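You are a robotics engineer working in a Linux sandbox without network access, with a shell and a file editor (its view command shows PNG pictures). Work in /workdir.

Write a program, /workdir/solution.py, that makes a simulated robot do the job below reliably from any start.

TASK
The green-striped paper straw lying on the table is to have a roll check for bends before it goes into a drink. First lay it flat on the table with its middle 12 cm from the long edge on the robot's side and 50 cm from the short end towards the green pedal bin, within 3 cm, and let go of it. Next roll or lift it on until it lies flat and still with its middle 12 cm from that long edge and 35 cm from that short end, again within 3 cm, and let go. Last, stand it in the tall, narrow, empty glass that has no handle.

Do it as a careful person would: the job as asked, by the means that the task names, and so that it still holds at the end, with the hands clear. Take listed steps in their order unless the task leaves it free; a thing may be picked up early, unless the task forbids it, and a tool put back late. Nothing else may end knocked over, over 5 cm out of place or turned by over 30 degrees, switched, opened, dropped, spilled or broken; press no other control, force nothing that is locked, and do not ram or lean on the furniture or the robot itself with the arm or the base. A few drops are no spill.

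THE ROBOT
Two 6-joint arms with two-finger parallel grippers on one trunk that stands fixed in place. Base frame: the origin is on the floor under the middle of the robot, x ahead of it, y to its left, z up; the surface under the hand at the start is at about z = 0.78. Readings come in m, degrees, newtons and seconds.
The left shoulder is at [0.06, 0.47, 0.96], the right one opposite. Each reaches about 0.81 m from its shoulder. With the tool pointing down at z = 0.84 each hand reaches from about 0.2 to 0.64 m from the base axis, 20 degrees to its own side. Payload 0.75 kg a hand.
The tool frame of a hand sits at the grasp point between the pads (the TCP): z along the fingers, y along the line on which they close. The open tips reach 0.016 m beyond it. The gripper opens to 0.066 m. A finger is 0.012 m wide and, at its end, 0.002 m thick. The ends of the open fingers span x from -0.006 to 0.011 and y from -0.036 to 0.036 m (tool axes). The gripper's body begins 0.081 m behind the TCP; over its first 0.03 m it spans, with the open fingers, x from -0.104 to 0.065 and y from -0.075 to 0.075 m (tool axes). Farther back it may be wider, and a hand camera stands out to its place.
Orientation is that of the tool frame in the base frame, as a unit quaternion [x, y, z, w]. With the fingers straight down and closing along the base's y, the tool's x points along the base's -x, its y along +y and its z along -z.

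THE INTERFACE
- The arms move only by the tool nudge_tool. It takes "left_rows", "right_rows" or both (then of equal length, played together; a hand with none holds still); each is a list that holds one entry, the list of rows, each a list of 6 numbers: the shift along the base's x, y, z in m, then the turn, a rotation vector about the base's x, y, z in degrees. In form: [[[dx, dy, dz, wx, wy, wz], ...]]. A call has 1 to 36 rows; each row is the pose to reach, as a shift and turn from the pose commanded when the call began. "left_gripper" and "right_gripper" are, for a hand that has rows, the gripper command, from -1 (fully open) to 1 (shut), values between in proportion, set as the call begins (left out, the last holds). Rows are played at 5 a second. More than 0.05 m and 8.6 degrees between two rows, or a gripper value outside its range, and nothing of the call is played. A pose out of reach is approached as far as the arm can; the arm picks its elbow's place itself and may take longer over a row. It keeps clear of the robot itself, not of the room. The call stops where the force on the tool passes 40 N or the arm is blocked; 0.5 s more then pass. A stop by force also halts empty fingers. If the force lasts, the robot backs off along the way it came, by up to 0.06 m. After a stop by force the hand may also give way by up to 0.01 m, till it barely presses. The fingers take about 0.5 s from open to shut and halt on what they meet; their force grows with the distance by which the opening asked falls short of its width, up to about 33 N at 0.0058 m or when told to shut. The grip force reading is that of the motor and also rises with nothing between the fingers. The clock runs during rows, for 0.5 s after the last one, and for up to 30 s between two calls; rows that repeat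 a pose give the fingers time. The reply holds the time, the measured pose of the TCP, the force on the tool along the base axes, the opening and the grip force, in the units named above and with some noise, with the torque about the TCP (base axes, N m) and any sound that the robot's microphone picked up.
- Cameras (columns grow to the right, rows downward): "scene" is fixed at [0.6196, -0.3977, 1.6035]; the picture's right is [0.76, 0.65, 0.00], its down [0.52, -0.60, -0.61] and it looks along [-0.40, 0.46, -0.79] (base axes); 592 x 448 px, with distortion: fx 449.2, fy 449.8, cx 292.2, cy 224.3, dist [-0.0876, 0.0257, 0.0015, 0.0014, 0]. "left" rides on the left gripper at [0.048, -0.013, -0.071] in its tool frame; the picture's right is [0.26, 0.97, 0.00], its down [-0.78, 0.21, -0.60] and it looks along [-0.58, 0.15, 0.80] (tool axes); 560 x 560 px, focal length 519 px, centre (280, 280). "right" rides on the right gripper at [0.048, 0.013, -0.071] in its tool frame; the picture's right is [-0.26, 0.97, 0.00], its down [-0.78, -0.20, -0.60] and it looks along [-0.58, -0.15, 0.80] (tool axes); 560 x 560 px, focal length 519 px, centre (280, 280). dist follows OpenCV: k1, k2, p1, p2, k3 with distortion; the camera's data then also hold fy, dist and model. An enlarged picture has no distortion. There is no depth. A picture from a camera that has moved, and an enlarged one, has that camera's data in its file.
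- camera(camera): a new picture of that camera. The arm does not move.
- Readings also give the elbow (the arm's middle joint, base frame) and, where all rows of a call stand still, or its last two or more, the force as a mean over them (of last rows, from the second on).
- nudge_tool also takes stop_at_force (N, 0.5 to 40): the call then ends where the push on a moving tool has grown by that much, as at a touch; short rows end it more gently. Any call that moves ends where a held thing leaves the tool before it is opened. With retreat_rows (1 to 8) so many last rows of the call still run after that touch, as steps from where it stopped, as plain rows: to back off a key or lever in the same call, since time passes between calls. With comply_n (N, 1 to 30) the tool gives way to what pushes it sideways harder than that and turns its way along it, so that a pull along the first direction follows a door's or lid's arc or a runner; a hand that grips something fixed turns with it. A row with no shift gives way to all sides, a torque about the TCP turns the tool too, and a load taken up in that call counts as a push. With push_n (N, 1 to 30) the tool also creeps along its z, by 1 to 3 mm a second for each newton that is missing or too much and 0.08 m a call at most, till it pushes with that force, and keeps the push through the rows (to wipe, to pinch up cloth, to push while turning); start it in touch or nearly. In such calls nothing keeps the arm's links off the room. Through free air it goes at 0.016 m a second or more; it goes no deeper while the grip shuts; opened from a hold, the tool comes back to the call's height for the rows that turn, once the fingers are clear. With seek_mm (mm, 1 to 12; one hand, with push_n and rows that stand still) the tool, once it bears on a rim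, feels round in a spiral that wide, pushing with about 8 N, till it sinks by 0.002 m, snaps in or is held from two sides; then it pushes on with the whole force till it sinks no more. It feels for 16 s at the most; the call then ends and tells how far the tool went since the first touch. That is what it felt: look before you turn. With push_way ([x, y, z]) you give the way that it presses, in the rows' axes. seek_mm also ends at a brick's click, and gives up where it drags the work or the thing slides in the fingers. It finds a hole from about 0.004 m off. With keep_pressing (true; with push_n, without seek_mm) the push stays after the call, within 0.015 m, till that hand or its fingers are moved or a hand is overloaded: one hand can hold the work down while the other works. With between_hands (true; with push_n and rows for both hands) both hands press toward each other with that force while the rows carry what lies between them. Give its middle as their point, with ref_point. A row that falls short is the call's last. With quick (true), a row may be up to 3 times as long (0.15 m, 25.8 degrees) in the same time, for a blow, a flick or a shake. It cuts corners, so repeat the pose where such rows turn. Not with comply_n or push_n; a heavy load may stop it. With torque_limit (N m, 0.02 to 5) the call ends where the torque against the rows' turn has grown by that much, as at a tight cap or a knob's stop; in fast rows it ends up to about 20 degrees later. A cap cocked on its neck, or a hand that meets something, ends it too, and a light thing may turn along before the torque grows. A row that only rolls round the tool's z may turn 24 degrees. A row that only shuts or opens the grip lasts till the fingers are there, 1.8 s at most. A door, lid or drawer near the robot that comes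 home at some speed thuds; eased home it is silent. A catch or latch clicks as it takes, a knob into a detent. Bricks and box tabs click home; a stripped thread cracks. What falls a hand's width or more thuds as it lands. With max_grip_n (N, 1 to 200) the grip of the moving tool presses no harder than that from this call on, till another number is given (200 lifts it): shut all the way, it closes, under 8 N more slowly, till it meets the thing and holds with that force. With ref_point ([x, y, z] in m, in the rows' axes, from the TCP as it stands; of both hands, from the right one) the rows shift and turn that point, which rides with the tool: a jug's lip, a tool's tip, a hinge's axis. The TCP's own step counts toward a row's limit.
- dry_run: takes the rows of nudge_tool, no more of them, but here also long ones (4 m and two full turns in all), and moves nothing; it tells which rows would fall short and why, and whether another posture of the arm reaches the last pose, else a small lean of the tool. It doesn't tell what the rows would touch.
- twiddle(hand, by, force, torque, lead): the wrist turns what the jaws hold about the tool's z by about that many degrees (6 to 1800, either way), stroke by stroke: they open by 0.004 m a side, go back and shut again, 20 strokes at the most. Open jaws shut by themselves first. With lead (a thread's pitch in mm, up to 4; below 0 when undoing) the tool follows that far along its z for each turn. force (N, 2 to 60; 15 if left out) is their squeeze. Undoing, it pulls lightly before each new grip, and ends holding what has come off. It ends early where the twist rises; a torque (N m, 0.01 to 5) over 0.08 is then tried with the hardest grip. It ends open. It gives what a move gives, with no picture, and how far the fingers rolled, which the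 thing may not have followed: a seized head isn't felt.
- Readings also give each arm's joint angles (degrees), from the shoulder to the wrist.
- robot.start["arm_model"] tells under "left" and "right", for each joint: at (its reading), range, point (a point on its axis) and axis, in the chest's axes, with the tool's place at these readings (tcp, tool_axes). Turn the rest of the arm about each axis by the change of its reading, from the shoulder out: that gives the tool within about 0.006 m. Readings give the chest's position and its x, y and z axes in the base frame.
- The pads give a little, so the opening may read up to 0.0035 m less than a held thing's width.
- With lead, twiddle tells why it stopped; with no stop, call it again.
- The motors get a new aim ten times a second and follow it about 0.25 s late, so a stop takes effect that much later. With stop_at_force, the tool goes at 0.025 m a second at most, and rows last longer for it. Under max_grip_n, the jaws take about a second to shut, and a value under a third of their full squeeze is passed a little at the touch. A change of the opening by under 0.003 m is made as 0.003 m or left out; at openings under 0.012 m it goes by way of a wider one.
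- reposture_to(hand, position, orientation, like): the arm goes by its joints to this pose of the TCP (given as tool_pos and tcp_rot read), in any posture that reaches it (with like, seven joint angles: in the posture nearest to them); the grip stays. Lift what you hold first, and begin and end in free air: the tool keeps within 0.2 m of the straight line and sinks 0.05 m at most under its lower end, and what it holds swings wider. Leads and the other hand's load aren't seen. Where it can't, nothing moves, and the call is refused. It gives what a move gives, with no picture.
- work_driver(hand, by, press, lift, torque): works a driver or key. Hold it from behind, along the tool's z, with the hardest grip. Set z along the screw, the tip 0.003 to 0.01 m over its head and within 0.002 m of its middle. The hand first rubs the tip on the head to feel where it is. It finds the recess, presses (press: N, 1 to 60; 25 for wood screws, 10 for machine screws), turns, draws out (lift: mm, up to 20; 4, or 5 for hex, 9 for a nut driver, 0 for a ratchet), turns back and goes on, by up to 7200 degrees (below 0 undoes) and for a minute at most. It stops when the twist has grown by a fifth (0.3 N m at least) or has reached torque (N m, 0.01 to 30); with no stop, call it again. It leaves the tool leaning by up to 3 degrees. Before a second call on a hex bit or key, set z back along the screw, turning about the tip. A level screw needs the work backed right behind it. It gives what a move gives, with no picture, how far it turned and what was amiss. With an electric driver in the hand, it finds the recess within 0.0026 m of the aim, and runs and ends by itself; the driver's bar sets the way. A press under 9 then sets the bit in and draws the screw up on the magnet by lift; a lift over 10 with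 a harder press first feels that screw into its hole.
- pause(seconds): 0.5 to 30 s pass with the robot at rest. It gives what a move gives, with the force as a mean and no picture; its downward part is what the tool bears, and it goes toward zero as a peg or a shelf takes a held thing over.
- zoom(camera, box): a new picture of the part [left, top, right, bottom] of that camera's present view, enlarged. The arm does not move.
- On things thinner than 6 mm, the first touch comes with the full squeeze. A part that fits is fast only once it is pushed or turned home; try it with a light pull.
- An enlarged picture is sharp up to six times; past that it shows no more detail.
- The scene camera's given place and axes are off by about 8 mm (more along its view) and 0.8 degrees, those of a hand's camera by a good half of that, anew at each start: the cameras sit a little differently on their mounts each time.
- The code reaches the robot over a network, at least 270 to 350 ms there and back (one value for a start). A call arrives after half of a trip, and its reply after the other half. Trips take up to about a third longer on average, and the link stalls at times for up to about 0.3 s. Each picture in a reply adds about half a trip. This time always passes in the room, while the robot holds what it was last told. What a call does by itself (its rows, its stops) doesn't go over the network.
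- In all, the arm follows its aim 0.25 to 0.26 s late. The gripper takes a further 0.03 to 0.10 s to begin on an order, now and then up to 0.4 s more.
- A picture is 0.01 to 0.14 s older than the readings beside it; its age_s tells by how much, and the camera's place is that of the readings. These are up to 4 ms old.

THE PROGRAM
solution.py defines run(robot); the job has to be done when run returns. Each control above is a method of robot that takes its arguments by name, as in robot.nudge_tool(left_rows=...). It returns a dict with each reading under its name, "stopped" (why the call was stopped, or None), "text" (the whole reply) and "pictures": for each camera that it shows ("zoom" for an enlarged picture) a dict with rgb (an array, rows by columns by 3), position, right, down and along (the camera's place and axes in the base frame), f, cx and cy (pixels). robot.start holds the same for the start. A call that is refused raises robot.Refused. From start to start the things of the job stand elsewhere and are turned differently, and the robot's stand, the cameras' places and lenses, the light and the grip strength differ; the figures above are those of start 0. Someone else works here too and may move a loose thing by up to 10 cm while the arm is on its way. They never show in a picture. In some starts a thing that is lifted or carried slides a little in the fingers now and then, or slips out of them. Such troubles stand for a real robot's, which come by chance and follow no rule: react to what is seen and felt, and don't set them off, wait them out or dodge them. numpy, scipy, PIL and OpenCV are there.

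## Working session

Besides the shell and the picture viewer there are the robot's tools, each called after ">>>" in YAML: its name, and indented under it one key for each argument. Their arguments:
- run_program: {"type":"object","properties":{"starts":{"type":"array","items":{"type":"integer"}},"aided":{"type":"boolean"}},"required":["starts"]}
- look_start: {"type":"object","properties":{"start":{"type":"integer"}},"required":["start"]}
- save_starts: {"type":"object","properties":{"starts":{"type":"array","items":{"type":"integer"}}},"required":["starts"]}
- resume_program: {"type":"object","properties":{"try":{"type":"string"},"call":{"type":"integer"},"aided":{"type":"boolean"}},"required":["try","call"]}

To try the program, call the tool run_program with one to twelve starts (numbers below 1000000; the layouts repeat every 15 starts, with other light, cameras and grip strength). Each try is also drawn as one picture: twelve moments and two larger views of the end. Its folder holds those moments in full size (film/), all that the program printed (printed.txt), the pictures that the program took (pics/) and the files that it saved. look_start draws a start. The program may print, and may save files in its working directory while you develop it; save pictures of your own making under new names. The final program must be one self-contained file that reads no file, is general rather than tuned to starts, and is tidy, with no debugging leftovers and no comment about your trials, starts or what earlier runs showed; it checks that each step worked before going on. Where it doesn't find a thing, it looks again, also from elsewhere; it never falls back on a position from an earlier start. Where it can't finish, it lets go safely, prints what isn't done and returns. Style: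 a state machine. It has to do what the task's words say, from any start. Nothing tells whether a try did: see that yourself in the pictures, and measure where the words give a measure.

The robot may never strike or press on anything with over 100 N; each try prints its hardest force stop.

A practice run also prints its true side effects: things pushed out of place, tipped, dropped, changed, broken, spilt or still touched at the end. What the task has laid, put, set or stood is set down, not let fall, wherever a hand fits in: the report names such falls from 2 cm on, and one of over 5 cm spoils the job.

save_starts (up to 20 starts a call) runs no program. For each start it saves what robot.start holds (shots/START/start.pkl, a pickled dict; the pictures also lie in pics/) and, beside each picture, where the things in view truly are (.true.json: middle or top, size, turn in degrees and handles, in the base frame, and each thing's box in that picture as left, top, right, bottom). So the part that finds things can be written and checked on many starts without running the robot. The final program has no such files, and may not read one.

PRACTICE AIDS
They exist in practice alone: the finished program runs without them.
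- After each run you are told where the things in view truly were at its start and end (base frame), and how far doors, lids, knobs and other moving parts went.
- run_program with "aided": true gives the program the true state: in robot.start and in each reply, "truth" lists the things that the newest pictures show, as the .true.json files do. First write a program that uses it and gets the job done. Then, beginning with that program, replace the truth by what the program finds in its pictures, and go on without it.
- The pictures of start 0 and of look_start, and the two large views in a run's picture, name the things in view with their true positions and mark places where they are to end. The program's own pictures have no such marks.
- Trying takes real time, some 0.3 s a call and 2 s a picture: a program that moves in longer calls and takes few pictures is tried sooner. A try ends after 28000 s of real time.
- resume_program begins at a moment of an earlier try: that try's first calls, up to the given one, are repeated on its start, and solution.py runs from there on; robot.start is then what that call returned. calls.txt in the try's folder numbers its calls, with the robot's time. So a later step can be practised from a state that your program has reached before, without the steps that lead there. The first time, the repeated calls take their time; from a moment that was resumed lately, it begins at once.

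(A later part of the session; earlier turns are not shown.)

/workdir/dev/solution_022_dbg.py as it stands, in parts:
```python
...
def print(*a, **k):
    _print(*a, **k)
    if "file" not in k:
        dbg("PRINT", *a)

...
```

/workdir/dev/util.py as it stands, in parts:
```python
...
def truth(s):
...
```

```bash
cd /workdir; cat dev/p_vision.py; cat dev/p_find.py
```

```text
# ---------------------------------------------------------------- pictures

class Picture:
    """A picture with its camera. `place` and `axes` start as read and may be corrected later."""

    def __init__(self, data, camera):
        self.camera = camera
        self.rgb = np.asarray(data["rgb"], np.float32)
        self.size = np.array(self.rgb.shape[1::-1])
        self.read_place = self.place = np.array(data["position"], float)
        axes = np.array([data["right"], data["down"], data["along"]], float).T
        self.read_axes = self.axes = Rotation.from_matrix(axes).as_matrix()
        self.lens = np.array([[data["f"], 0, data["cx"]], [0, data.get("fy", data["f"]), data["cy"]], [0, 0, 1]])
        self.dist = np.array(data.get("dist", np.zeros(5)), float)

    def project(self, points):
        local = (np.asarray(points, float) - self.place) @ self.axes
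        x, y = np.moveaxis(local[..., :2] / np.maximum(local[..., 2:], 1e-4), -1, 0)
        k1, k2, p1, p2, k3 = self.dist
        r = np.minimum(x * x + y * y, 2)
        radial = 1 + r * (k1 + r * (k2 + r * k3))
        bent = np.stack([x * radial + 2 * p1 * x * y + p2 * (r + 2 * x * x),
                         y * radial + 2 * p2 * x * y + p1 * (r + 2 * y * y)], axis=-1)
        return bent * np.diag(self.lens)[:2] + self.lens[:2, 2]

    def contains(self, pixels, margin=1):
        return np.all((pixels >= margin) & (pixels <= self.size - 1 - margin), axis=-1)

    def rays(self, pixels):
        flat = cv2.undistortPoints(np.asarray(pixels, float).reshape(-1, 1, 2), self.lens, self.dist)[:, 0]
        return unit(np.column_stack([flat, np.ones(len(flat))]) @ self.axes.T)

    def at_height(self, pixels, z):
        return meet_level(self.place, self.rays(pixels), z)

    def pixel_size(self, point):
        return np.linalg.norm(point - self.place) / self.lens[0, 0]

    def from_above(self, image, cells, cell):
        """`image` (this picture's size) resampled on a level grid, and where the grid is in view."""
        pixels = self.project(cells)
        seen = self.contains(pixels)
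        middle = cells[seen].mean(axis=0) if seen.any() else cells[0, 0]
        return sample(blur(image, max(0.3, 0.5 * cell / self.pixel_size(middle))), pixels), seen


def sample(image, pixels):
    pixels = np.clip(pixels, -1e4, 1e4).astype(np.float32)
    return cv2.remap(image, pixels[..., 0], pixels[..., 1], cv2.INTER_LINEAR, borderMode=cv2.BORDER_REPLICATE)


def meet_level(origin, rays, z):
    return origin + rays * (z - origin[2]) / np.minimum(rays[:, 2:], -1e-3)


def grid(low, high, cell, z):
    x, y = np.meshgrid(np.arange(low[0], high[0], cell), np.arange(low[1], high[1], cell), indexing="ij")
    return np.stack([x, y, np.full_like(x, z)], axis=-1)


def nearest_to_rays(origins, rays, guess, doubt):
    """The point where the rays meet, drawn weakly to a guess that is good to `doubt` metres."""
    weight = np.eye(3) / np.square(doubt)
    total = weight @ guess
    for origin, ray in zip(origins, rays):
        across = (np.eye(3) - np.outer(ray, ray)) / 0.002 ** 2
        weight, total = weight + across, total + across @ origin
    return np.linalg.solve(weight, total)


# ---------------------------------------------------------------- camera calibration on the table's grain

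CELL = 0.0015
TABLE_CELLS = grid((0.12, -0.65), (0.75, 0.55), CELL, TABLE_Z)


def grain(picture):
    """The table's fine texture seen from above, free of lighting; zero where it isn't seen."""
    light, seen = picture.from_above(np.log(picture.rgb.mean(axis=2) + 8), TABLE_CELLS, CELL)
    detail = blur(light, 1.0) - blur(light, 3.5)
    detail /= np.sqrt(blur(detail * detail, 5) + 0.004 ** 2)
    return detail * (seen & (light > np.log(45)))


def match_grain(first, second, reach, half=20):
    """Pairs of table points that show the same texture in two grain maps."""
    padded, pairs = np.pad(second, reach), []
    for i, j in itertools.product(range(half, first.shape[0] - half, half), range(half, first.shape[1] - half, half)):
        window = np.s_[i - half:i + half, j - half:j + half]
        if np.mean(first[window] != 0) < 0.9 or np.mean(second[window] != 0) < 0.7:
            continue
        fit = cv2.matchTemplate(padded[i - half:i + half + 2 * reach, j - half:j + half + 2 * reach],
                                first[window], cv2.TM_CCORR_NORMED)
        _, best, _, (col, row) = cv2.minMaxLoc(fit)
        if best < 0.3 or not (0 < row < 2 * reach and 0 < col < 2 * reach):
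            continue
        sides = np.array([fit[row - 1:row + 2:2, col], fit[row, col - 1:col + 2:2]])
        fine = 0.5 * (sides[:, 0] - sides[:, 1]) / np.minimum(sides.sum(axis=1) - 2 * best, -1e-6)
        fit[max(row - 4, 0):row + 5, max(col - 4, 0):col + 5] = 0
        if fit.max() < 0.85 * best:
            pairs.append([[i, j], np.array([i + row, j + col]) - reach + fine])
    if len(pairs) < 6:
        return None
    pairs = np.array(pairs, np.float32).transpose(1, 0, 2).copy()
    agree = cv2.estimateAffine2D(*pairs, ransacReprojThreshold=1.5 + reach / 15)[1].ravel() > 0
    if agree.sum() < 6:
        return None
    return TABLE_CELLS[0, 0] + CELL * np.pad(pairs[:, agree], ((0, 0), (0, 0), (0, 1)))


def corrected(picture, error, mount):
    """The camera's place and axes for six errors, each in units of its usual size, and a mount's offset."""
    scene = picture.camera == "scene"
    turn = Rotation.from_rotvec(error[3:] * (0.6 if scene else 2.5), degrees=True).as_matrix()
    axes = turn @ picture.read_axes
    if scene:
        return picture.read_place + axes @ (error[:3] * [0.005, 0.005, 0.01]), axes
    tcp = picture.read_place + picture.read_axes[:, 2] * CAMERA_TO_TCP + error[:3] * 0.003
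    return tcp - axes[:, 2] * CAMERA_TO_TCP + axes @ mount * 0.003, axes


def calibrate(pictures, known=None):
    """Correct the cameras so that they agree on the grain, among themselves and with a known grain map.

    Returns the pictures that could be tied in.
    """
    errors, ties = np.zeros(6 * len(pictures) + 6), []

    def on_table(cameras, k, points):
        return points if k is None else meet_level(cameras[k][0], points @ cameras[k][1].T, TABLE_Z)

    def cameras_for(errors):
        *own, mounts = errors.reshape(-1, 6)
        return [corrected(p, error, mounts[:3] if p.camera == "left" else mounts[3:]) for p, error in zip(pictures, own)]

    def misfit(errors):
        cameras = cameras_for(errors)
        gaps = np.concatenate([(on_table(cameras, *a) - on_table(cameras, *b))[:, :2].ravel() for a, b in ties]) / 0.001
        return np.concatenate([errors, gaps / (1 + gaps ** 2) ** 0.25])

    for reach in (45, 10):
        maps = [(k, grain(picture)) for k, picture in enumerate(pictures)] + [(None, known)] * (known is not None)
        ties = []
        for (a, first), (b, second) in itertools.combinations(maps, 2):
            points = match_grain(first, second, reach)
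            if points is not None:
                ties.append([(k, p if k is None else (p - pictures[k].place) @ pictures[k].axes)
                             for k, p in zip((a, b), points)])
        errors = least_squares(misfit, errors).x if ties else 0 * errors
        for picture, camera in zip(pictures, cameras_for(errors)):
            picture.place, picture.axes = camera
    tied = {k for tie in ties for k, _ in tie}
    return [picture for k, picture in enumerate(pictures) if k in tied]


# ---------------------------------------------------------------- the table's edges

def find_edge(pictures, grains, inwards):
    """The table's edge with the table towards bearing `inwards`, as (normal, offset), or None.

    The top ends where the pictures stop agreeing on its grain; a step in colour there pins it down.
    """
    def slope(image, degrees):
        way = level(degrees)
        return way[0] * np.gradient(image, axis=0) + way[1] * np.gradient(image, axis=1)

    along = np.array([slope(g, inwards + 90) * (g != 0) for g in grains])
    views = (along != 0).sum(axis=0)
    power = (along ** 2).sum(axis=0)
    agreed = (along.sum(axis=0) ** 2 - power) / np.maximum(views - 1, 1)
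    steps = 0
    for picture, seen in zip(pictures, along != 0):
        change = slope(picture.from_above(np.log(picture.rgb + 8), TABLE_CELLS, CELL)[0], inwards)
        tint = change - change.mean(axis=2, keepdims=True)
        strength = np.abs(change.mean(axis=2)) + 4 * np.linalg.norm(tint, axis=2)
        steps = steps + strength / (strength + 0.08) * (cv2.dilate(seen.astype(np.uint8), np.ones((5, 5))) > 0)
    shared = cv2.dilate((views > 1).astype(np.uint8), np.ones((15, 15))) > 0
    best, edge = 0.015, None
    for normal in level(inwards + np.arange(-8, 8.1, 0.25)):
        depth = TABLE_CELLS[shared] @ normal
        bins = np.round((depth - depth.min()) / CELL).astype(int)
        step, looks, common, total = (np.bincount(bins, m[shared]) for m in (steps, views, agreed, power))
        top = np.clip(common / (total + 3), 0, 0.35)
        onset = np.convolve(top, np.r_[np.ones(10), np.zeros(3), -np.ones(10)] / 10, "same")
        step /= np.convolve(looks, np.ones(9) / 9, "same") + 60
        score = (step - np.convolve(step, np.ones(21) / 21, "same")).clip(0) * onset.clip(0)
        if score.max() > best:
            best, edge = score.max(), (normal, depth.min() + CELL * score.argmax())
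    return edge


class Table:
    """The table's top, measured from the near long edge and from the short end on the robot's right."""

    def __init__(self, long_edge, short_end):
        self.normals = np.array([long_edge[0], short_end[0]])
        self.offsets = np.array([long_edge[1], short_end[1]])

    def point(self, from_edge, from_end):
        return np.append(np.linalg.solve(self.normals[:, :2], self.offsets + [from_edge, from_end]), STRAW_Z)

    def measure(self, points):
        return points @ self.normals.T - self.offsets


# ---------------------------------------------------------------- the glass

def rim_evidence(picture, cells, cell):
    """For each cell at rim height, how much of a thin dark ring of the rim's size is seen around it."""
    light, seen = picture.from_above(np.log(picture.rgb.mean(axis=2) + 8), cells, cell)
    light = blur(light, 0.001 / cell)
    margin = int((GLASS_RADIUS + 0.006) / cell)
    light, seen = np.pad(light, margin, mode="edge"), np.pad(seen, margin)

    def shifted(image, offset):
        i, j = margin + np.round(offset[:2] / cell).astype(int)
        return image[i:i + cells.shape[0], j:j + cells.shape[1]]

    total = 0
    for way in level(np.arange(0, 360, 10)):
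        inner, ring, outer = (shifted(light, (GLASS_RADIUS - 0.0005 + d) * way) for d in (-0.0035, 0, 0.0035))
        total = total + np.clip((np.minimum(inner, outer) - ring) / 0.12, 0, 1) * shifted(seen, GLASS_RADIUS * way)
    return total / 36


def find_rim(pictures, middle, reach, needed=1):
    """The middle of the rim within `reach` of a point, if so many pictures show it there, else None.

    The ring is sought at the tall glass's height and width, so pictures from two sides agree on no
    other vessel.
    """
    cell = 0.001
    cells = grid(middle[:2] - reach, middle[:2] + reach, cell, RIM_Z)
    maps = [rim_evidence(picture, cells, cell) for picture in pictures]
    votes = blur(sum(cv2.dilate(m, np.ones((9, 9))) ** 2 for m in maps), 2)
    i, j = np.unravel_index(votes.argmax(), votes.shape)
    near = np.s_[max(i - 12, 0):i + 13, max(j - 12, 0):j + 13]
    places, rays = [], []
    for picture, evidence in zip(pictures, maps):
        if evidence[near].max() > 0.45:
            places.append(picture.place)
            rays.append(unit(cells[near].reshape(-1, 3)[evidence[near].argmax()] - picture.place))
    return nearest_to_rays(places, rays, cells[i, j], [1, 1, 0.003]) if len(rays) >= needed else None


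# ---------------------------------------------------------------- the straw

@dataclass
class Sighting:
    """The straw in one picture: the pixels at which it ends, and whether each is a true end."""
    picture: Picture
    pixels: np.ndarray
    whole: np.ndarray
    stripes: int


def stripe_chain(centres, first, second):
    """The evenly spaced run of stripes through two neighbouring ones; it bridges short gaps."""
    chain = [first, second]
    for _ in range(2):
        pitch = np.linalg.norm(centres[chain[-1]] - centres[chain[-2]])
        while True:
            way = unit(centres[chain[-1]] - centres[chain[max(-len(chain), -8)]])
            offset = centres - centres[chain[-1]]
            ahead, aside = offset @ way / pitch, np.abs(offset @ [-way[1], way[0]]) / pitch
            fits = np.flatnonzero((ahead > 0.5) & (ahead < (5 if len(chain) > 3 else 1.5)) & (aside < 0.3))
            if not len(fits):
                break
            chain.append(fits[np.argmin(ahead[fits])])
            if 0.7 < ahead[chain[-1]] < 1.4:
                pitch *= (1 + ahead[chain[-1]]) / 2
        chain.reverse()
    return chain


def trace_straw(picture, rgb, centres, least):
    """Check that a run of green stripes has white between them, and follow it to its ends."""
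    gaps = np.linalg.norm(np.diff(centres, axis=0), axis=1)
    regular = np.abs(np.log(gaps[1:] / gaps[:-1])) < 0.25
    stripe, between = (sample(rgb, p[None])[0] for p in (centres, (centres[1:] + centres[:-1]) / 2))
    white = (between[:, 0] > 1.25 * np.maximum(stripe[1:, 0], stripe[:-1, 0])) & (between.min(1) > 0.65 * between.max(1))
    if regular.sum() < least - 2 or regular.mean() < 0.5 or white.mean() < 0.65:
        return None
    vx, vy, *middle = cv2.fitLine(centres.astype(np.float32), cv2.DIST_HUBER, 0, 0.01, 0.01).ravel()
    pixels, whole = [], []
    for run, spaces, whites in ((centres, gaps, between), (centres[::-1], gaps[::-1], between[::-1])):
        way = np.array([vx, vy]) * np.sign((run[0] - middle) @ [vx, vy])
        pitch = np.median(spaces[:3])
        trail = middle + ((run[0] - middle) @ way + np.linspace(0, 1.6, 17)[:, None] * pitch) * way
        colours = sample(rgb, trail[None])[0]
        paper = np.median(whites[:3].mean(axis=1))
        behind = colours[-4:].mean()
        on_straw = (greenness(colours) > 0.5 * greenness(colours[0])) | (colours.mean(axis=1) > (paper + behind) / 2)
        pixels.append(trail[max(np.flatnonzero(on_straw[:11]), default=0)])
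        whole.append(picture.contains(trail[-1]) and behind > 0.25 * paper)
    return Sighting(picture, np.array(pixels), np.array(whole), len(centres))


def greenness(rgb):
    return (rgb[..., 1] - np.maximum(rgb[..., 0], rgb[..., 2])) / (rgb.mean(axis=-1) + 25)


def find_straw(picture, least=5):
    """The longest green-and-white striped line in a picture, if it has at least so many stripes, or None."""
    rgb = blur(picture.rgb, 0.8)
    light = rgb.mean(axis=2) > 60
    if light.any():
        rgb = rgb * (rgb[light].mean() / np.median(rgb[light], axis=0)) ** 0.5
    rgb = rgb.astype(np.float32)
    green = greenness(rgb)
    best = None
    for threshold in (0.07, 0.13, 0.22):
        _, _, stats, centres = cv2.connectedComponentsWithStats((green > threshold).astype(np.uint8), connectivity=4)
        area = stats[:, cv2.CC_STAT_AREA]
        centres, area = centres[(area > 3) & (area < 3000)], area[(area > 3) & (area < 3000)]
        used = set()
        for first in np.argsort(-area)[:300] if len(area) >= least else ():
            distance = np.linalg.norm(centres - centres[first], axis=1)
            second = np.argsort(distance)[1]
            if first in used or distance[second] > 4 * np.sqrt(area[first]):
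                continue
            chain = stripe_chain(centres, first, second)
            seen = trace_straw(picture, rgb, centres[chain], least) if len(chain) >= least else None
            if seen:
                used.update(chain)
                best = seen if best is None or seen.stripes > best.stripes else best
    return best


@dataclass
class Straw:
    ends: np.ndarray
    misfit: float = 0.0
    doubt: float = 0.0

    @property
    def middle(self):
        return self.ends.mean(axis=0)

    @property
    def way(self):
        return unit(self.ends[1] - self.ends[0])


def fit_straw(sightings, guess, doubt, pinch=None):
    """The straw that best explains the sightings, given a guess at its ends and a point it is held by."""
    rays = [s.picture.rays(s.pixels) for s in sightings]

    def errors(ends):
        middle, way = ends.mean(axis=0), unit(ends[1] - ends[0])
        aside, beyond = [], []
        for seen, ray in zip(sightings, rays):
            start, slant = seen.picture.place - middle, ray @ way
            along = (start @ way - (ray @ start) * slant) / (1 - slant ** 2 + 1e-6)
            over = (along * np.sign(along - along.mean()) - STRAW_LENGTH / 2) * np.sqrt(1 - slant ** 2 + 1e-6) / 0.003
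            aside.append(unit(np.cross(ray, way)) @ start / 0.002)
            beyond.append(np.where(over > 0, over, seen.whole * over / np.sqrt(1 + over ** 2 / 9)))
        return np.ravel(aside), np.ravel(beyond)

    def misfit(flat):
        ends = flat.reshape(2, 3)
        span = ends[1] - ends[0]
        held = [] if pinch is None else np.cross(pinch - ends[0], unit(span)) / 0.004
        return np.concatenate([*errors(ends), held, ((ends - guess) / doubt).ravel(),
                               [(np.linalg.norm(span) - STRAW_LENGTH) / 0.001]])

    fit = least_squares(misfit, np.ravel(guess), x_scale=0.01)
    ends = fit.x.reshape(2, 3)
    aside, beyond = errors(ends)
    spread = np.sqrt(np.diag(np.linalg.inv(fit.jac.T @ fit.jac)).max())
    return Straw(ends, max(np.abs(aside).max(initial=0) * 0.002, beyond.max(initial=0) * 0.003), spread)


def lying_straw(sightings, guess=None):
    """The straw on the understanding that it lies flat on the table."""
    doubt = 0.02
    if guess is None:
        best = max(sightings, key=lambda s: s.stripes)
        order = np.argsort(~best.whole)
        start, towards = best.picture.at_height(best.pixels[order], STRAW_Z)
        guess, doubt = np.array([start, start + STRAW_LENGTH * unit(towards - start)]), 0.1
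    return fit_straw(sightings, guess, [doubt, doubt, 0.0005])


# ---------------------------------------------------------------- other things on the table

VOXEL = 0.01
CLUTTER_LOW, CLUTTER_HIGH = np.array([0.15, -0.6, TABLE_Z]), np.array([0.85, 0.65, TABLE_Z + 0.3])
VOXELS = np.stack([grid(CLUTTER_LOW, CLUTTER_HIGH, VOXEL, z)
                   for z in np.arange(CLUTTER_LOW[2], CLUTTER_HIGH[2], VOXEL)], axis=2)


def solid(mask, pixel_size):
    """A mask without thin lines such as the straw, with its gaps filled, and a little enlarged."""
    for operation, width in ((cv2.MORPH_OPEN, 0.011), (cv2.MORPH_CLOSE, 0.04), (cv2.MORPH_DILATE, 0.011)):
        disc = cv2.getStructuringElement(cv2.MORPH_ELLIPSE, (int(width / pixel_size) | 1,) * 2)
        mask = cv2.morphologyEx(mask.astype(np.uint8), operation, disc)
    return mask.astype(np.float32)


class Clutter:
    """The things that stand on the table, carved out of voxels by their outlines in many pictures."""

    def __init__(self, table, scene, hand_pictures):
        self.table, self.scene = table, scene
        self.filled, self.empty = self.outlines(hand_pictures)

    def outlines(self, pictures):
        """How many pictures show a colour at each voxel that isn't the table's, and where one sees the table through it.

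        Dark parts, such as the arms, tell nothing either way.
        """
        voxels = VOXELS.reshape(len(VOXELS), -1, 3)
        strip = np.array([[self.table.point(u, v) for u in np.arange(0.02, 0.26, 0.02)] for v in np.arange(0.05, 0.9, 0.02)])
        filled, empty = np.zeros(voxels.shape[:2], int), np.zeros(voxels.shape[:2], bool)
        for picture in pictures:
            colour = np.log(blur(picture.rgb, 1.0) + 8)
            in_view = picture.contains(picture.project(strip))
            if in_view.sum() < 20:
                continue
            plain = sample(colour, picture.project(strip))[in_view]
            colour -= np.median(plain[plain.mean(axis=1) >= np.median(plain.mean(axis=1))], axis=0)
            light, tint = colour.mean(axis=2), np.ptp(colour, axis=2)
            foreign = solid((tint > 0.35) | (light > 0.35), picture.pixel_size(strip[in_view].mean(axis=0)))
            pixels = picture.project(voxels)
            below = meet_level(picture.place, (voxels - picture.place).reshape(-1, 3), TABLE_Z).reshape(voxels.shape)
            tells = picture.contains(pixels) & (self.table.measure(below).min(axis=-1) > 0.015)
            marked = sample(foreign, pixels) > 0
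            filled += tells & marked
            empty |= tells & ~marked & (sample(light, pixels) > -0.8)
        return filled, empty

    def distances(self, scene, hand_pictures):
        """For each voxel, how far it is from any thing. The first pictures count only where the scene is unchanged."""
        filled, empty = self.outlines([scene, *hand_pictures])
        change = np.log((blur(scene.rgb, 1.0) + 8) / (blur(self.scene.rgb, 1.0) + 8))
        changed = solid(np.abs(change - np.median(change)).max(axis=2) > 0.3, scene.pixel_size(self.table.point(0.3, 0.5)))
        changed = sample(changed, scene.project(VOXELS.reshape(len(VOXELS), -1, 3))) > 0
        things = ~empty & np.where(changed, filled >= 2, (filled + self.filled >= 3) & ~self.empty)
        heights = VOXELS[..., 2] - TABLE_Z
        parts, _ = label(things.reshape(heights.shape) & (heights > 0.025) & (heights < 0.185))
        things = (parts > 0) & (np.bincount(parts.ravel())[parts] > 40)
        things = np.logical_or.accumulate(things[..., ::-1], axis=2)[..., ::-1]
        return distance_transform_edt(~things) * VOXEL if things.any() else np.ones(things.shape)
```

```bash
cd /workdir; cat dev/t10.py dev/t11.py dev/dumps.py dev/ed.py dev/p_dbg.py dev/summ.py dev/res.py; ls runs; ls runs | grep 022
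```

```text
from dumps import *
from S import *
from collections import Counter
import time
from t9 import draw
def boxdist(p,c,h): return np.linalg.norm((np.abs(p-c)-h).clip(0),axis=-1)
def clear(poses,T):
    turned=np.swapaxes(axes_of(poses),-1,-2); pts=poses[...,None,:3]+np.vstack([HOUSING,FINGERS])@turned
    f=np.array(T['artificial flower bunch']['centre']); t=np.array(T['clear plastic tub']['centre']) if 'clear plastic tub' in T else f+[0.006,0.193,-0.065]
    return boxdist(pts,f,[.0865,.0665,.075]).min(), boxdist(pts,t,[.089,.125,.032]).min()
ims=[]
for s in [0,1,2,3,4,5,6,7,8,9,10,25,11,12,13,14,29]:
    d=dump(f'dumps/{s}'); T=truth(s); t0=time.time()
    c=Clutter(d['table'],d['look'][0],d['survey']).distances(d['look'][0],d['look'][1:])
    ims.append(draw(c==0,T,d,str(s)))
    arms=[Arm(R(s%15),k) for k in('left','right')]
    P=Planner(arms,d['table'],d['rim'],c,Counter()); p=P.plan(d['straw'],0)
    poses=np.vstack([line(p.pick,backed(p.pick,0.1),5),p.way])
    print(s,p.arm.side,p.offset,p.pick.round(3),p.way[-1,3],'clear',np.round(clear(poses,T),3),'strain',p.arm.strain(poses).max().round(2),f'{time.time()-t0:.1f}s')
montage(ims,6,'/tmp/m.png')
from dumps import *
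from S import *
from collections import Counter
s=int(sys.argv[1])
d=dump(f'dumps/{s}'); T=truth(s)
c=Clutter(d['table'],d['look'][0],d['survey']).distances(d['look'][0],d['look'][1:])
arms=[Arm(R(s%15),k) for k in('left','right')]
P=Planner(arms,d['table'],d['rim'],c,Counter())
for arm in arms:
  for h in (-90,90):
    print(arm.side,h,'  (strain glass clutter)  tilts',TILTS)
    for o in OFFSETS:
        row=[]
        for t in TILTS:
            p=holding(d['straw'].middle,h,t,o); ps=np.array([p,backed(p,HOVER)])
            pts=ps[:,None,:3]+np.vstack([HOUSING,FINGERS])@np.swapaxes(axes_of(ps),-1,-2)
            row.append(f'{arm.strain(ps).max():.1f} {100*P.from_glass(pts).min():2.0f} {100*P.from_clutter(pts).min():2.0f}')
        print(f' y={p[1]:+.2f}',' | '.join(row))
print(arms[0].upper,arms[0].fore,arms[0].hand)
import sys,pickle,importlib.util,numpy as np
sys.path.insert(0,'/workdir/dev')
from util import *
spec=importlib.util.spec_from_file_location('S','/workdir/solution.py'); S=importlib.util.module_from_spec(spec); sys.modules['S']=S; spec.loader.exec_module(S)
def mk(cls,d):
    o=object.__new__(cls); o.__dict__.update(d); return o
def dump(path):
    d=pickle.load(open(path+'/dump.pkl','rb'))
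    return dict(look=[mk(S.Picture,p) for p in d['look']],survey=[mk(S.Picture,p) for p in d['survey']],table=mk(S.Table,d['table']),rim=d['rim'],straw=mk(S.Straw,d['straw']))
class R:
    def __init__(s,n): s.start=start(n)
H, V, A, F, P, J = (f"/workdir/dev/p_{n}.py" for n in ("head", "vision", "arm", "find", "plan", "job"))
def sub(path, old, new):
    s = open(path).read()
    assert s.count(old) == 1, (path, s.count(old), old)
    open(path, "w").write(s.replace(old, new))
def between(path, start, end, new):
    s = open(path).read()
    a = s.index(start); b = s.index(end, a + 1) if end else len(s)
    open(path, "w").write(s[:a] + new + s[b:])


# ---- debug footer
import time as _time, traceback as _tb
_log = open("dbg.txt", "w")
_state = {"n": 0, "t": 0, "truth": {}}
np.set_printoptions(precision=4, suppress=True, linewidth=200)

def dbg(*a):
    print(f"[{_state['n']:3d} {_state['t']:6.1f}]", *a, file=_log, flush=True)

_print = print
def print(*a, **k):
    _print(*a, **k)
    if "file" not in k:
        dbg("PRINT", *a)

def _truth(reply):
    for t in reply.get("truth") or []:
        if "centre" not in t or t["name"] in ("ice cube",):
            continue
        key = t["name"]
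        olds = _state["truth"].setdefault(key, [])
        short = (t["centre"], t.get("yaw"), t.get("tilt"), t.get("foot_top_z"))
        if key == "paper straw":
            if not olds or olds[-1] != short:
                dbg("   TRUTH straw", *short)
            olds.append(short)
        elif not any(o[0] == short[0] for o in olds):
            if key == "tall glass" or any(np.linalg.norm(np.subtract(o[0], short[0])) < 0.11 for o in olds):
                dbg("   TRUTH", key, *short)
            olds.append(short)

class _Proxy:
    def __init__(self, robot):
        self._r = robot
        self.start, self.Refused = robot.start, robot.Refused
        _truth(robot.start)
    def __getattr__(self, name):
        f = getattr(self._r, name)
        def call(**kw):
            _state["n"] += 1
            try:
                r = f(**kw)
            except Exception as e:
                dbg(name, "REFUSED", e)
                raise
            _state["t"] = r.get("t", _state["t"])
            if name == "nudge_tool":
                for side in ("left", "right"):
                    if side + "_rows" in kw:
                        rows = np.array(kw[side + "_rows"][0])
                        _, y, z = Rotation.from_quat(r[side + "_tcp_rot"]).as_matrix().T
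                        h = bearing(y) - 90
                        dbg(f"  {side[0]} n={len(rows)} d={rows[-1].round(3)} g={kw.get(side + '_gripper')} -> {np.array(r[side + '_tool_pos'])} h={h:.1f} t={np.degrees(np.arctan2(z @ level(h), -z[2])):.1f} roll={np.degrees(np.arcsin(y[2])):.1f}"
                            f" w={r[side + '_gripper_width']} gf={r[side + '_grip_force']} F={r[side + '_contact_force']} {r['stopped'] or ''} {r.get('sound') or ''}")
            else:
                dbg("  ", name, kw)
            _truth(r)
            return r
        return call

def _wrap(cls, name, show=None):
    f = getattr(cls, name)
    def g(self, *a, **k):
        if show is None:
            dbg("==", name, "step", getattr(self, "step", ""))
        t0 = _time.process_time()
        r = f(self, *a, **k)
        if show:
            dbg("--", name, show(self, r, *a), f"cpu {_time.process_time() - t0:.1f}")
        return r
    setattr(cls, name, g)

def _s(s):
    return None if s is None else f"mid {s.middle} way {s.way} misfit {s.misfit:.4f} doubt {s.doubt:.4f}"

for _n in ("survey", "look", "pick", "lay", "stand", "recover", "give_up"):
    _wrap(Job, _n)
_wrap(Job, "explain", lambda j, r, sg: f"{[(s.picture.camera, s.stripes, s.whole.astype(int).tolist()) for s in sg]} {_s(r)}")
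_wrap(Job, "see_held", lambda j, r, *a: f"{_s(r)} rim {j.rim} held {j.held.ravel()}")
_wrap(Planner, "plan", lambda p, r, *a: r and f"{r.arm.side} off {r.offset} pick {r.pick} end {r.way[-1]} target {r.target} rim {p.rim} marks {p.table.point(*MARKS[0])} {p.table.point(*MARKS[1])}")
_fs = find_straw
def find_straw(picture, **k):
    s = _fs(picture, **k)
    dbg("     straw in", picture.camera, s and (s.stripes, s.whole.astype(int).tolist(), s.pixels.round().ravel().tolist()))
    return s
_ls = lying_straw
def lying_straw(*a, **k):
    s = _ls(*a, **k)
    dbg("     lying", _s(s))
    return s

_run = run
def run(robot):
    try:
        _run(_Proxy(robot))
    except Exception:
        dbg(_tb.format_exc())
        raise
import sys,glob,re,os
sys.path.insert(0,'/workdir/dev')
import numpy as np
from util import truth
for d in sorted(glob.glob(f'/workdir/runs/{int(sys.argv[1]):03d}_*'),key=lambda d:int(d.split('start')[1].split('_')[0])):
    s=int(d.split('start')[1].split('_')[0]); T=truth(s); ex,ey=T['edge']
    out=[];last=None;state=''
    if not os.path.exists(d+'/dbg.txt'): continue
    for l in open(d+'/dbg.txt'):
        m=re.match(r'\[ *(\d+) +([\d.]+)\] (.*)',l)
        if not m: out.append(l.rstrip()[:150]); continue
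        n,t,x=m.groups()
        if 'TRUTH straw' in x: last=(int(n),eval(x[x.index('['):x.index(']')+1]))
        elif 'TRUTH' in x and int(n)>0: out.append(f'#{n} {x.strip()[6:70]}')
        elif x.startswith('== '):
            if state=='lay' and last: out.append(f'(true {100*(last[1][0]-ex):.1f},{100*(last[1][1]-ey):.1f} z{last[1][2]} age{int(n)-last[0]})')
            state=x.split()[1]; out.append(state[:3].upper()+n)
        elif x.startswith('PRINT'): out.append('"'+x[6:].replace('Done: the straw ','').replace(' cm from the edge','').replace(' cm from the end.','')[:90]+'"')
        elif x.startswith('-- plan') and 'off' in x:
            p=x.split(); pk=[float(v) for v in re.search(r'pick \[(.*?)\]',x).group(1).split()]
            out.append(f'{p[2][0]}/{p[4]}/{pk[4]:.0f}')
    print(f's{s} L{s%15}:',' '.join(out))
import sys,glob
for d in sorted(glob.glob(f'/workdir/runs/{int(sys.argv[1]):03d}_*'),key=lambda d:int(d.split('start')[1])):
    print(d.split('_')[-1], ' | '.join(l.split('RESULT')[1].strip() for l in open(d+'/dbg.txt') if 'RESULT' in l))
002_start1
004_start4
005_start0
006_start0
006_start14
006_start17
006_start2
006_start23
006_start26
006_start27
006_start28
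006_start29
006_start5
006_start6
006_start8
007_start0
008_start1
008_start2
008_start3
008_start4
008_start5
008_start6
008_start7
008_start8
009_start1
009_start3
009_start4
009_start5
009_start7
009_start8
010_start3
010_start5
011_start1
012_start0
012_start1
012_start4
012_start5
012_start7
012_start8
013_start1
014_start1
014_start5
014_start7
014_start8
015_start1
015_start8
016_start1
016_start5
016_start7
016_start8
017_start1
017_start2
017_start3
017_start5
017_start7
017_start8
018_start1
018_start16
018_start20
018_start22
018_start23
018_start3
018_start31
018_start5
018_start7
018_start8
019_start0
019_start1
019_start10
019_start3
019_start4
019_start5
019_start6
019_start7
019_start8
019_start9
020_start1
021_start1
021_start16
021_start18
021_start20
021_start3
021_start5
021_start7
021_start8
022_start1
022_start10
022_start11
022_start12
022_start13
022_start14
022_start3
022_start4
022_start5
022_start9
023_start10
023_start14
023_start25
023_start29
022_start1
022_start10
022_start11
022_start12
022_start13
022_start14
022_start3
022_start4
022_start5
022_start9
```

>>> look_start:
  start: 10

```text
t: 0.0
left_tool_pos: [0.3331, 0.1216, 1.0295]
left_tcp_rot: [0.001, 1.0, 0.005, -0.003]
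left_contact_force: [-1.1, -0.4, 0.4]
left_torque: [0.04, 0.02, 0.02]
left_gripper_width: 0.0661
left_grip_force: 0.1
left_joint angles: [51.9, 17.1, 0.0, 72.9, 0.0, 90.7, 51.8]
left_elbow: [0.1489, 0.3559, 1.2288]
right_tool_pos: [0.3038, -0.1824, 1.0878]
right_tcp_rot: [-0.001, 1.0, -0.004, -0.003]
right_contact_force: [0.4, -0.6, 0.7]
right_torque: [-0.04, 0.0, -0.01]
right_gripper_width: 0.0661
right_grip_force: 0.0
right_joint angles: [49.8, 4.2, 0.0, 79.6, 0.0, 96.9, 49.6]
right_elbow: [0.112, -0.408, 1.255]
chest position: [-0.0, -0.0, 0.96]
chest axes: [[1.0, -0.0002, 0.0], [0.0002, 1.0, 0.0], [0.0, 0.0, 1.0]]
pictures: runs/024_start10/pics/000_scene.png, runs/024_start10/pics/000_right.png, runs/024_start10/pics/000_left.png
```

View /workdir/runs/024_start10/pics/000_scene.png

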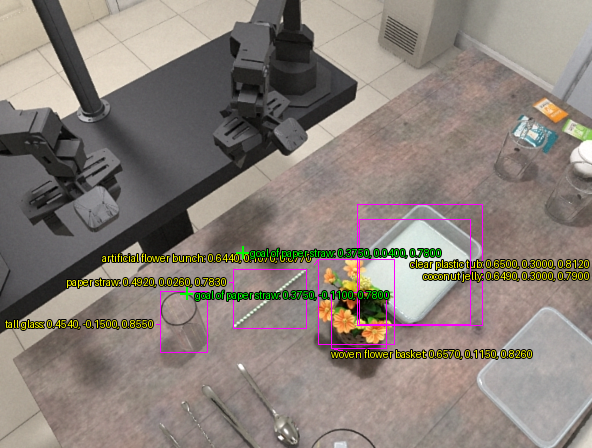

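```bash
cd /workdir/dev; cat util.py; python - <<'E'
from util import *
for s in range(15):
    T=truth(s)
    print(s,'edge',T['edge'],'straw',T['paper straw']['centre'],T['paper straw'].get('yaw'),'glass',T['tall glass']['centre'],'flow',T['artificial flower bunch']['centre'],T['artificial flower bunch'].get('size'),T['artificial flower bunch'].get('yaw'))
print(truth(10))
E
python t11.py 10
```

```text
import json, pickle, glob, os, numpy as np, cv2
from PIL import Image
def load(path):
    path=path[:-4] if path.endswith('.png') else path
    d=json.load(open(path+'.json'))
    d={k:(np.array(v) if isinstance(v,list) else v) for k,v in d.items()}
    d['rgb']=np.array(Image.open(path+'.png').convert('RGB'))
    return d
def truth(s):
    T={}
    for k in range(s%15,200,15):
        for c in ['scene','left','right']:
            f=f'/workdir/shots/{k}/pics/000_{c}.true.json'
            if os.path.exists(f):
                for t in json.load(open(f))['things']:
                    if t['name']=='tall glass' and 'centre' not in t: t=dict(t,centre=[*t['top'][:2],0.855])
                    T.setdefault(t['name'],t)
    tb=T['table front strip']['top']
    T['edge']=(tb[0]-0.12,tb[1]-0.76)
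    return T
def start(s): return pickle.load(open(f'/workdir/shots/{s}/start.pkl','rb'))
def montage(ims,cols,path,size=None):
    ims=[Image.fromarray(i) if isinstance(i,np.ndarray) else i for i in ims]
    if size: ims=[i.resize(size,Image.LANCZOS) for i in ims]
    w=max(i.width for i in ims);h=max(i.height for i in ims)
    M=Image.new('RGB',(w*cols,h*((len(ims)+cols-1)//cols)))
    for k,i in enumerate(ims): M.paste(i,(w*(k%cols),h*(k//cols)))
    M.save(path)
0 edge (0.20500000000000002, -0.41000000000000003) straw [0.44, 0.128, 0.783] -90.0 glass [0.35, -0.155, 0.855] flow [0.594, 0.158, 0.877] [0.133, 0.173, 0.15] -90.0
1 edge (0.255, -0.41000000000000003) straw [0.432, 0.273, 0.783] -90.0 glass [0.36, -0.192, 0.855] flow [0.644, 0.157, 0.877] [0.133, 0.173, 0.15] -90.0
2 edge (0.20500000000000002, -0.51) straw [0.373, 0.083, 0.783] -90.0 glass [0.393, -0.282, 0.855] flow [0.594, 0.057, 0.877] [0.133, 0.173, 0.15] -90.0
3 edge (0.255, -0.41000000000000003) straw [0.451, 0.21, 0.783] -90.0 glass [0.453, -0.167, 0.855] flow [0.644, 0.158, 0.877] [0.133, 0.173, 0.15] -90.0
4 edge (0.20500000000000002, -0.46) straw [0.298, 0.106, 0.783] -90.0 glass [0.372, -0.247, 0.855] flow [0.594, 0.108, 0.877] [0.133, 0.173, 0.15] -90.0
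5 edge (0.305, -0.41000000000000003) straw [0.438, 0.217, 0.783] -90.0 glass [0.496, -0.122, 0.855] flow [0.694, 0.157, 0.877] [0.133, 0.173, 0.15] -90.0
6 edge (0.305, -0.46) straw [0.516, 0.046, 0.783] -90.0 glass [0.417, -0.204, 0.855] flow [0.694, 0.108, 0.877] [0.133, 0.173, 0.15] -90.0
7 edge (0.255, -0.41000000000000003) straw [0.414, 0.243, 0.783] -90.0 glass [0.406, -0.189, 0.855] flow [0.644, 0.157, 0.877] [0.133, 0.173, 0.15] -90.0
8 edge (0.20500000000000002, -0.46) straw [0.405, 0.245, 0.783] -90.0 glass [0.308, -0.174, 0.855] flow [0.594, 0.108, 0.877] [0.133, 0.173, 0.15] -90.0
9 edge (0.255, -0.46) straw [0.42, 0.108, 0.783] -90.0 glass [0.456, -0.153, 0.855] flow [0.644, 0.108, 0.877] [0.133, 0.173, 0.15] -90.0
10 edge (0.255, -0.46) straw [0.492, 0.026, 0.783] -90.0 glass [0.454, -0.15, 0.855] flow [0.644, 0.107, 0.877] [0.133, 0.173, 0.15] -90.0
11 edge (0.255, -0.41000000000000003) straw [0.316, 0.257, 0.783] -90.0 glass [0.375, -0.215, 0.855] flow [0.644, 0.158, 0.877] [0.133, 0.173, 0.15] -90.0
12 edge (0.255, -0.46) straw [0.432, 0.132, 0.783] -90.0 glass [0.456, -0.248, 0.855] flow [0.644, 0.108, 0.877] [0.133, 0.173, 0.15] -90.0
13 edge (0.305, -0.46) straw [0.498, 0.128, 0.783] -90.0 glass [0.5, -0.198, 0.855] flow [0.694, 0.108, 0.877] [0.133, 0.173, 0.15] -90.0
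14 edge (0.255, -0.46) straw [0.485, 0.132, 0.783] -90.0 glass [0.364, -0.196, 0.855] flow [0.644, 0.108, 0.877] [0.133, 0.173, 0.15] -90.0
{'paper straw': {'name': 'paper straw', 'centre': [0.492, 0.026, 0.783], 'size': [0.197, 0.006, 0.006], 'yaw': -90.0, 'tilt': 0, 'foot_top_z': [0.78, 0.786], 'box': [233, 269, 306, 328]}, 'table front strip': {'name': 'table front strip', 'top': [0.375, 0.3, 0.78], 'size': [1.12, 0.24], 'yaw': -90.0}, 'tall glass': {'name': 'tall glass', 'centre': [0.454, -0.15, 0.855], 'size': [0.064, 0.062, 0.15], 'yaw': -110.0, 'tilt': 0, 'foot_top_z': [0.78, 0.93], 'box': [160, 291, 207, 352]}, 'artificial flower bunch': {'name': 'artificial flower bunch', 'centre': [0.644, 0.107, 0.877], 'size': [0.133, 0.173, 0.15], 'yaw': -90.0, 'tilt': 0, 'foot_top_z': [0.802, 0.952], 'box': [318, 259, 394, 344]}, 'woven flower basket': {'name': 'woven flower basket', 'centre': [0.657, 0.115, 0.826], 'size': [0.111, 0.111, 0.093], 'yaw': -90.0, 'tilt': 0, 'foot_top_z': [0.78, 0.873], 'box': [331, 292, 386, 348]}, 'clear plastic tub': {'name': 'clear plastic tub', 'centre': [0.65, 0.3, 0.812], 'size': [0.251, 0.178, 0.064], 'yaw': -88.0, 'tilt': 0, 'foot_top_z': [0.78, 0.844], 'box': [357, 204, 482, 325]}, 'coconut jelly': {'name': 'coconut jelly', 'centre': [0.649, 0.3, 0.79], 'corners': [[0.724, 0.197, 0.797], [0.715, 0.409, 0.797], [0.576, 0.403, 0.797], [0.585, 0.191, 0.797]], 'top_z': 0.797, 'box': [359, 219, 470, 324]}, 'dial': {'name': 'dial', 'centre': [0.622, -0.39, 0.828], 'moves': 'turns', 'axis': [0.0, 0.0, -1.0], 'pivot': [0.622, -0.39, 0.819], 'now': 0.0, 'shut_open': [0.0, 355.0]}, 'teaspoon': {'name': 'teaspoon', 'centre': [0.622, -0.29, 0.787], 'size': [0.14, 0.029, 0.014], 'yaw': 5.0, 'tilt': 0, 'foot_top_z': [0.78, 0.794], 'handles': [[0.603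, -0.292, 0.787]], 'box': [288, 430, 351, 461]}, 'edge': (0.255, -0.46)}
left -90   (strain glass clutter)  tilts [-30. -20. -10.   0.  10.  20.  30.  40.]
 y=-0.04 3.9  0 13 | 3.4  0 12 | 2.9  0 11 | 2.4  0  9 | 1.9  0  8 | 1.5  0  6 | 1.1  3  4 | 0.8  5  2
 y=-0.03 3.8  0 12 | 3.3  0 11 | 2.8  0 10 | 2.3  0  8 | 1.7  0  7 | 1.4  2  5 | 1.0  4  4 | 0.7  6  2
 y=+0.00 3.4  0 10 | 3.0  0  9 | 2.4  0  7 | 1.9  1  6 | 1.4  2  4 | 1.1  5  3 | 0.7  7  2 | 0.5  9  2
 y=+0.03 3.1  0  7 | 2.6  0  6 | 2.1  1  5 | 1.6  4  4 | 1.1  5  3 | 0.8  8  2 | 0.5 10  2 | 0.2 12  2
 y=+0.06 2.7  0  5 | 2.3  2  4 | 1.8  4  3 | 1.3  7  3 | 0.8  8  2 | 0.5 11  2 | 0.2 13  2 | 0.0 15  2
 y=+0.09 2.4  1  3 | 2.0  3  3 | 1.5  7  3 | 1.0 10  2 | 0.6 11  2 | 0.2 14  2 | 0.0 16  2 | 0.0 18  2
 y=+0.10 2.3  2  3 | 1.8  5  3 | 1.4  8  2 | 0.9 11  2 | 0.5 13  2 | 0.1 15  2 | 0.0 17  2 | 0.0 19  2
left 90   (strain glass clutter)  tilts [-30. -20. -10.   0.  10.  20.  30.  40.]
 y=+0.09 0.0 20  2 | 0.1 18  2 | 0.4 17  2 | 0.9 15  2 | 1.3 12  2 | 1.8  9  3 | 2.2  6  3 | 2.7  4  4
 y=+0.08 0.0 19  2 | 0.2 17  2 | 0.5 15  2 | 1.0 14  2 | 1.5 11  2 | 1.9  8  3 | 2.4  5  3 | 2.8  3  4
 y=+0.05 0.2 16  2 | 0.5 14  2 | 0.8 12  2 | 1.3 11  3 | 1.8  8  3 | 2.2  5  4 | 2.7  2  5 | 3.1  0  6
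 y=+0.02 0.4 13  2 | 0.7 11  2 | 1.1  9  3 | 1.6  8  4 | 2.1  6  5 | 2.6  2  6 | 3.0  0  7 | 3.5  0  9
 y=-0.01 0.7 10  2 | 1.0  8  3 | 1.4  6  4 | 1.9  5  5 | 2.4  3  7 | 2.9  1  8 | 3.4  0  9 | 3.8  0 11
 y=-0.04 1.0  7  3 | 1.3  5  5 | 1.7  3  6 | 2.2  2  7 | 2.7  0  8 | 3.2  0  9 | 3.7  0 11 | 4.2  0 13
 y=-0.05 1.1  5  4 | 1.4  4  6 | 1.8  2  7 | 2.3  1  8 | 2.9  0  9 | 3.4  0 10 | 3.9  0 12 | 4.3  0 14
right -90   (strain glass clutter)  tilts [-30. -20. -10.   0.  10.  20.  30.  40.]
 y=-0.04 0.2  0 13 | 0.5  0 12 | 0.9  0 11 | 1.3  0  9 | 1.8  0  8 | 2.3  0  6 | 2.8  3  4 | 3.2  5  2
 y=-0.03 0.3  0 12 | 0.6  0 11 | 1.0  0 10 | 1.5  0  8 | 2.0  0  7 | 2.5  2  5 | 2.9  4  4 | 3.4  6  2
 y=+0.00 0.6  0 10 | 0.9  0  9 | 1.3  0  7 | 1.8  1  6 | 2.3  2  4 | 2.8  5  3 | 3.3  7  2 | 3.7  9  2
 y=+0.03 0.9  0  7 | 1.2  0  6 | 1.6  1  5 | 2.1  4  4 | 2.6  5  3 | 3.1  8  2 | 3.6 10  2 | 4.1 12  2
 y=+0.06 1.2  0  5 | 1.5  2  4 | 1.9  4  3 | 2.4  7  3 | 2.9  8  2 | 3.5 11  2 | 4.0 13  2 | 4.4 15  2
 y=+0.09 1.5  1  3 | 1.8  3  3 | 2.2  7  3 | 2.7 10  2 | 3.3 11  2 | 3.8 14  2 | 4.3 16  2 | 4.8 18  2
 y=+0.10 1.6  2  3 | 2.0  5  3 | 2.4  8  2 | 2.9 11  2 | 3.4 13  2 | 4.0 15  2 | 4.5 17  2 | 5.0 19  2
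right 90   (strain glass clutter)  tilts [-30. -20. -10.   0.  10.  20.  30.  40.]
 y=+0.09 4.5 20  2 | 4.0 18  2 | 3.5 17  2 | 2.9 15  2 | 2.4 12  2 | 2.0  9  3 | 1.6  6  3 | 1.3  4  4
 y=+0.08 4.4 19  2 | 3.9 17  2 | 3.3 15  2 | 2.8 14  2 | 2.3 11  2 | 1.9  8  3 | 1.5  5  3 | 1.2  3  4
 y=+0.05 4.0 16  2 | 3.5 14  2 | 3.0 12  2 | 2.5 11  3 | 2.0  8  3 | 1.6  5  4 | 1.2  2  5 | 0.9  0  6
 y=+0.02 3.7 13  2 | 3.2 11  2 | 2.7  9  3 | 2.1  8  4 | 1.6  6  5 | 1.3  2  6 | 0.9  0  7 | 0.6  0  9
 y=-0.01 3.3 10  2 | 2.8  8  3 | 2.3  6  4 | 1.8  5  5 | 1.3  3  7 | 1.0  1  8 | 0.6  0  9 | 0.4  0 11
 y=-0.04 3.0  7  3 | 2.5  5  5 | 2.0  3  6 | 1.5  2  7 | 1.0  0  8 | 0.7  0  9 | 0.4  0 11 | 0.1  0 13
 y=-0.05 2.8  5  4 | 2.4  4  6 | 1.9  2  7 | 1.4  1  8 | 0.9  0  9 | 0.6  0 10 | 0.3  0 12 | 0.0  0 14
0.30580351534931705 0.3001044651450558 0.19971424586143072
```

```bash
cd /workdir; cat dev/creeps.py; python dev/creeps.py 22 5 10 14 12 | cut -c1-330
```

```text
import sys,glob,re
import numpy as np
for run in sys.argv[1].split(','):
  for d in sorted(glob.glob(f'/workdir/runs/{int(run):03d}_*'),key=lambda d:int(d.split('start')[1])):
    if sys.argv[2:] and d.split('start')[1] not in sys.argv[2:]: continue
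    seq=[];state='';pz=0;line=''
    for l in open(d+'/dbg.txt'):
        if '== ' in l: state=l.split('== ')[1].split()[0]
        m=re.search(r'\[ *(\d+) +([\d.]+)\] +([lr]) n=(\d+) d=\[(.*?)\] g=(\S+) -> \[(.*?)\] h=(\S+) t=(\S+) roll=(\S+) w=(\S+) gf=(\S+) F=\[(.*?)\](.*)',l)
        if not m: continue
        n,tt,side,rows,dd,g,pos,h,t,roll,w,gf,F,rest=m.groups()
        dd=[float(v) for v in dd.split()]; z=float(pos.split()[2])*1000; fz=float(F.split(',')[2])
        if rows=='1' and dd[2]==-0.001 and not any(dd[:2]):
            if not line: line=f'{d.split("_")[-1]} #{n} {state} {side} t{float(t):.0f} z{pz:.1f}(F{pf:.0f}):'
            line+=f' {pz-z:.1f}'
        elif line:
            if line.count(' ')>5 and (g!='None' and float(g)>0.5 or state=='lay'): print(line,f'z{pz:.1f}(F{pf:.0f})', f'drag {gf}' if state!='lay' else '')
            line=''
        pz=z;pf=fz
start5 #29 pick l t-0 z806.0(F5): 1.6 1.5 0.9 1.8 0.9 0.8 2.0 0.3 0.5 0.1 0.0 0.0 0.1 z795.5(F14) drag 7.1
start5 #85 lay l t0 z805.8(F4): 1.6 0.3 1.0 1.2 1.1 1.4 1.3 0.3 0.4 1.1 0.7 0.1 0.3 0.0 0.1 z794.9(F10) 
start5 #118 pick r t20 z804.2(F3): 0.1 1.2 0.0 1.4 0.7 1.1 0.7 0.3 0.9 0.0 0.1 0.0 0.0 z797.7(F10) drag 0.1
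start5 #169 pick r t20 z805.2(F2): 0.4 1.2 0.5 2.1 -0.3 1.6 0.1 0.1 0.6 0.3 0.5 0.4 0.0 0.1 0.0 z797.6(F11) drag 1.2
start5 #208 lay r t20 z804.4(F5): 0.9 -0.1 0.1 0.9 0.4 1.5 0.9 0.0 0.1 0.0 0.0 z799.7(F12) 
start5 #236 pick r t0 z804.1(F4): 0.6 2.0 0.5 0.1 0.1 1.3 0.9 0.2 1.3 1.5 0.0 0.1 0.0 0.0 z795.5(F12) drag 5.6
start10 #32 pick l t30 z805.2(F4): 0.4 1.4 0.3 0.1 0.1 3.0 0.3 1.4 0.8 0.0 1.5 0.1 0.0 0.1 0.0 z795.7(F8) drag 0.2
start10 #87 pick l t-20 z801.4(F4): 0.4 1.6 0.6 -0.3 0.2 0.2 1.9 0.2 0.4 1.1 1.2 0.1 0.0 0.1 0.0 z793.7(F11) drag 0.7
start10 #156 lay l t-20 z803.3(F4): 1.0 0.0 1.4 0.1 0.3 1.4 0.1 0.9 1.4 0.9 0.8 1.6 0.6 0.1 0.1 0.0 0.0 z792.6(F12) 
start10 #194 pick l t20 z805.4(F4): 0.0 1.3 1.1 1.2 -0.3 0.9 0.7 0.8 0.8 1.1 0.2 1.1 0.1 0.0 0.1 0.0 z796.3(F14) drag 0.6
start10 #231 lay l t20 z805.4(F4): -0.2 1.0 0.1 1.4 1.0 1.1 0.0 1.8 0.1 0.2 1.3 0.5 0.8 0.0 0.1 0.0 0.1 z796.1(F10) 
start10 #265 pick r t-0 z804.8(F5): 1.4 1.8 1.1 0.5 1.4 0.4 1.4 0.2 0.1 0.0 0.1 z796.4(F12) drag 0.5
start10 #316 pick r t-10 z811.0(F5): 1.7 0.4 0.3 0.3 0.3 0.4 1.0 1.6 0.8 1.7 0.7 0.2 0.8 1.5 0.6 1.1 1.6 0.4 0.0 0.1 0.0 z795.5(F11) drag 0.6
start12 #29 pick l t10 z804.0(F4): 0.4 0.4 1.2 1.4 0.2 0.9 0.2 0.0 0.1 0.0 z799.2(F11) drag 1.2
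start12 #61 lay l t10 z804.0(F4): 0.7 -0.2 1.4 -0.1 1.3 1.0 0.5 0.0 0.1 0.0 0.0 z799.3(F12) 
start12 #90 pick l t20 z804.7(F4): -0.1 1.0 0.7 0.4 0.6 0.9 0.0 0.1 0.0 0.1 z801.0(F14) drag 0.6
start12 #132 lay l t20 z808.8(F6): 1.3 1.3 1.3 1.0 1.9 0.1 0.2 0.2 0.0 z801.5(F9) 
start12 #159 pick r t-10 z804.2(F5): 1.3 1.9 0.9 0.7 0.3 0.8 1.1 0.7 0.6 0.0 0.0 0.0 z795.9(F11) drag 6.2
start14 #29 pick l t-1 z814.0(F14): 0.1 0.2 0.5 0.2 0.1 0.0 0.1 14.8 1.3 0.1 0.0 0.0 0.0 z796.6(F10) drag 0.4
start14 #123 pick l t1 z803.1(F4): 1.6 0.0 0.8 0.1 2.0 0.1 0.5 0.9 0.1 0.0 0.1 0.0 z796.9(F10) drag 1.0
start14 #171 lay l t0 z804.2(F4): 0.9 0.4 1.4 0.1 1.2 0.9 1.0 0.8 0.3 0.8 0.1 0.1 0.0 0.0 z796.2(F10) 
start14 #203 pick r t20 z805.1(F5): 0.2 0.7 0.5 0.0 1.2 0.1 0.7 0.6 0.8 1.2 0.8 0.7 0.0 0.0 0.1 0.0 z797.5(F13) drag 1.9
start14 #245 lay r t20 z805.3(F5): 1.7 0.9 2.9 0.2 0.1 0.0 0.0 z799.5(F12) 
start14 #269 pick r t-10 z804.6(F5): 3.2 0.9 1.1 1.5 0.6 0.0 0.0 0.0 0.1 z797.2(F13) drag 4.1
```

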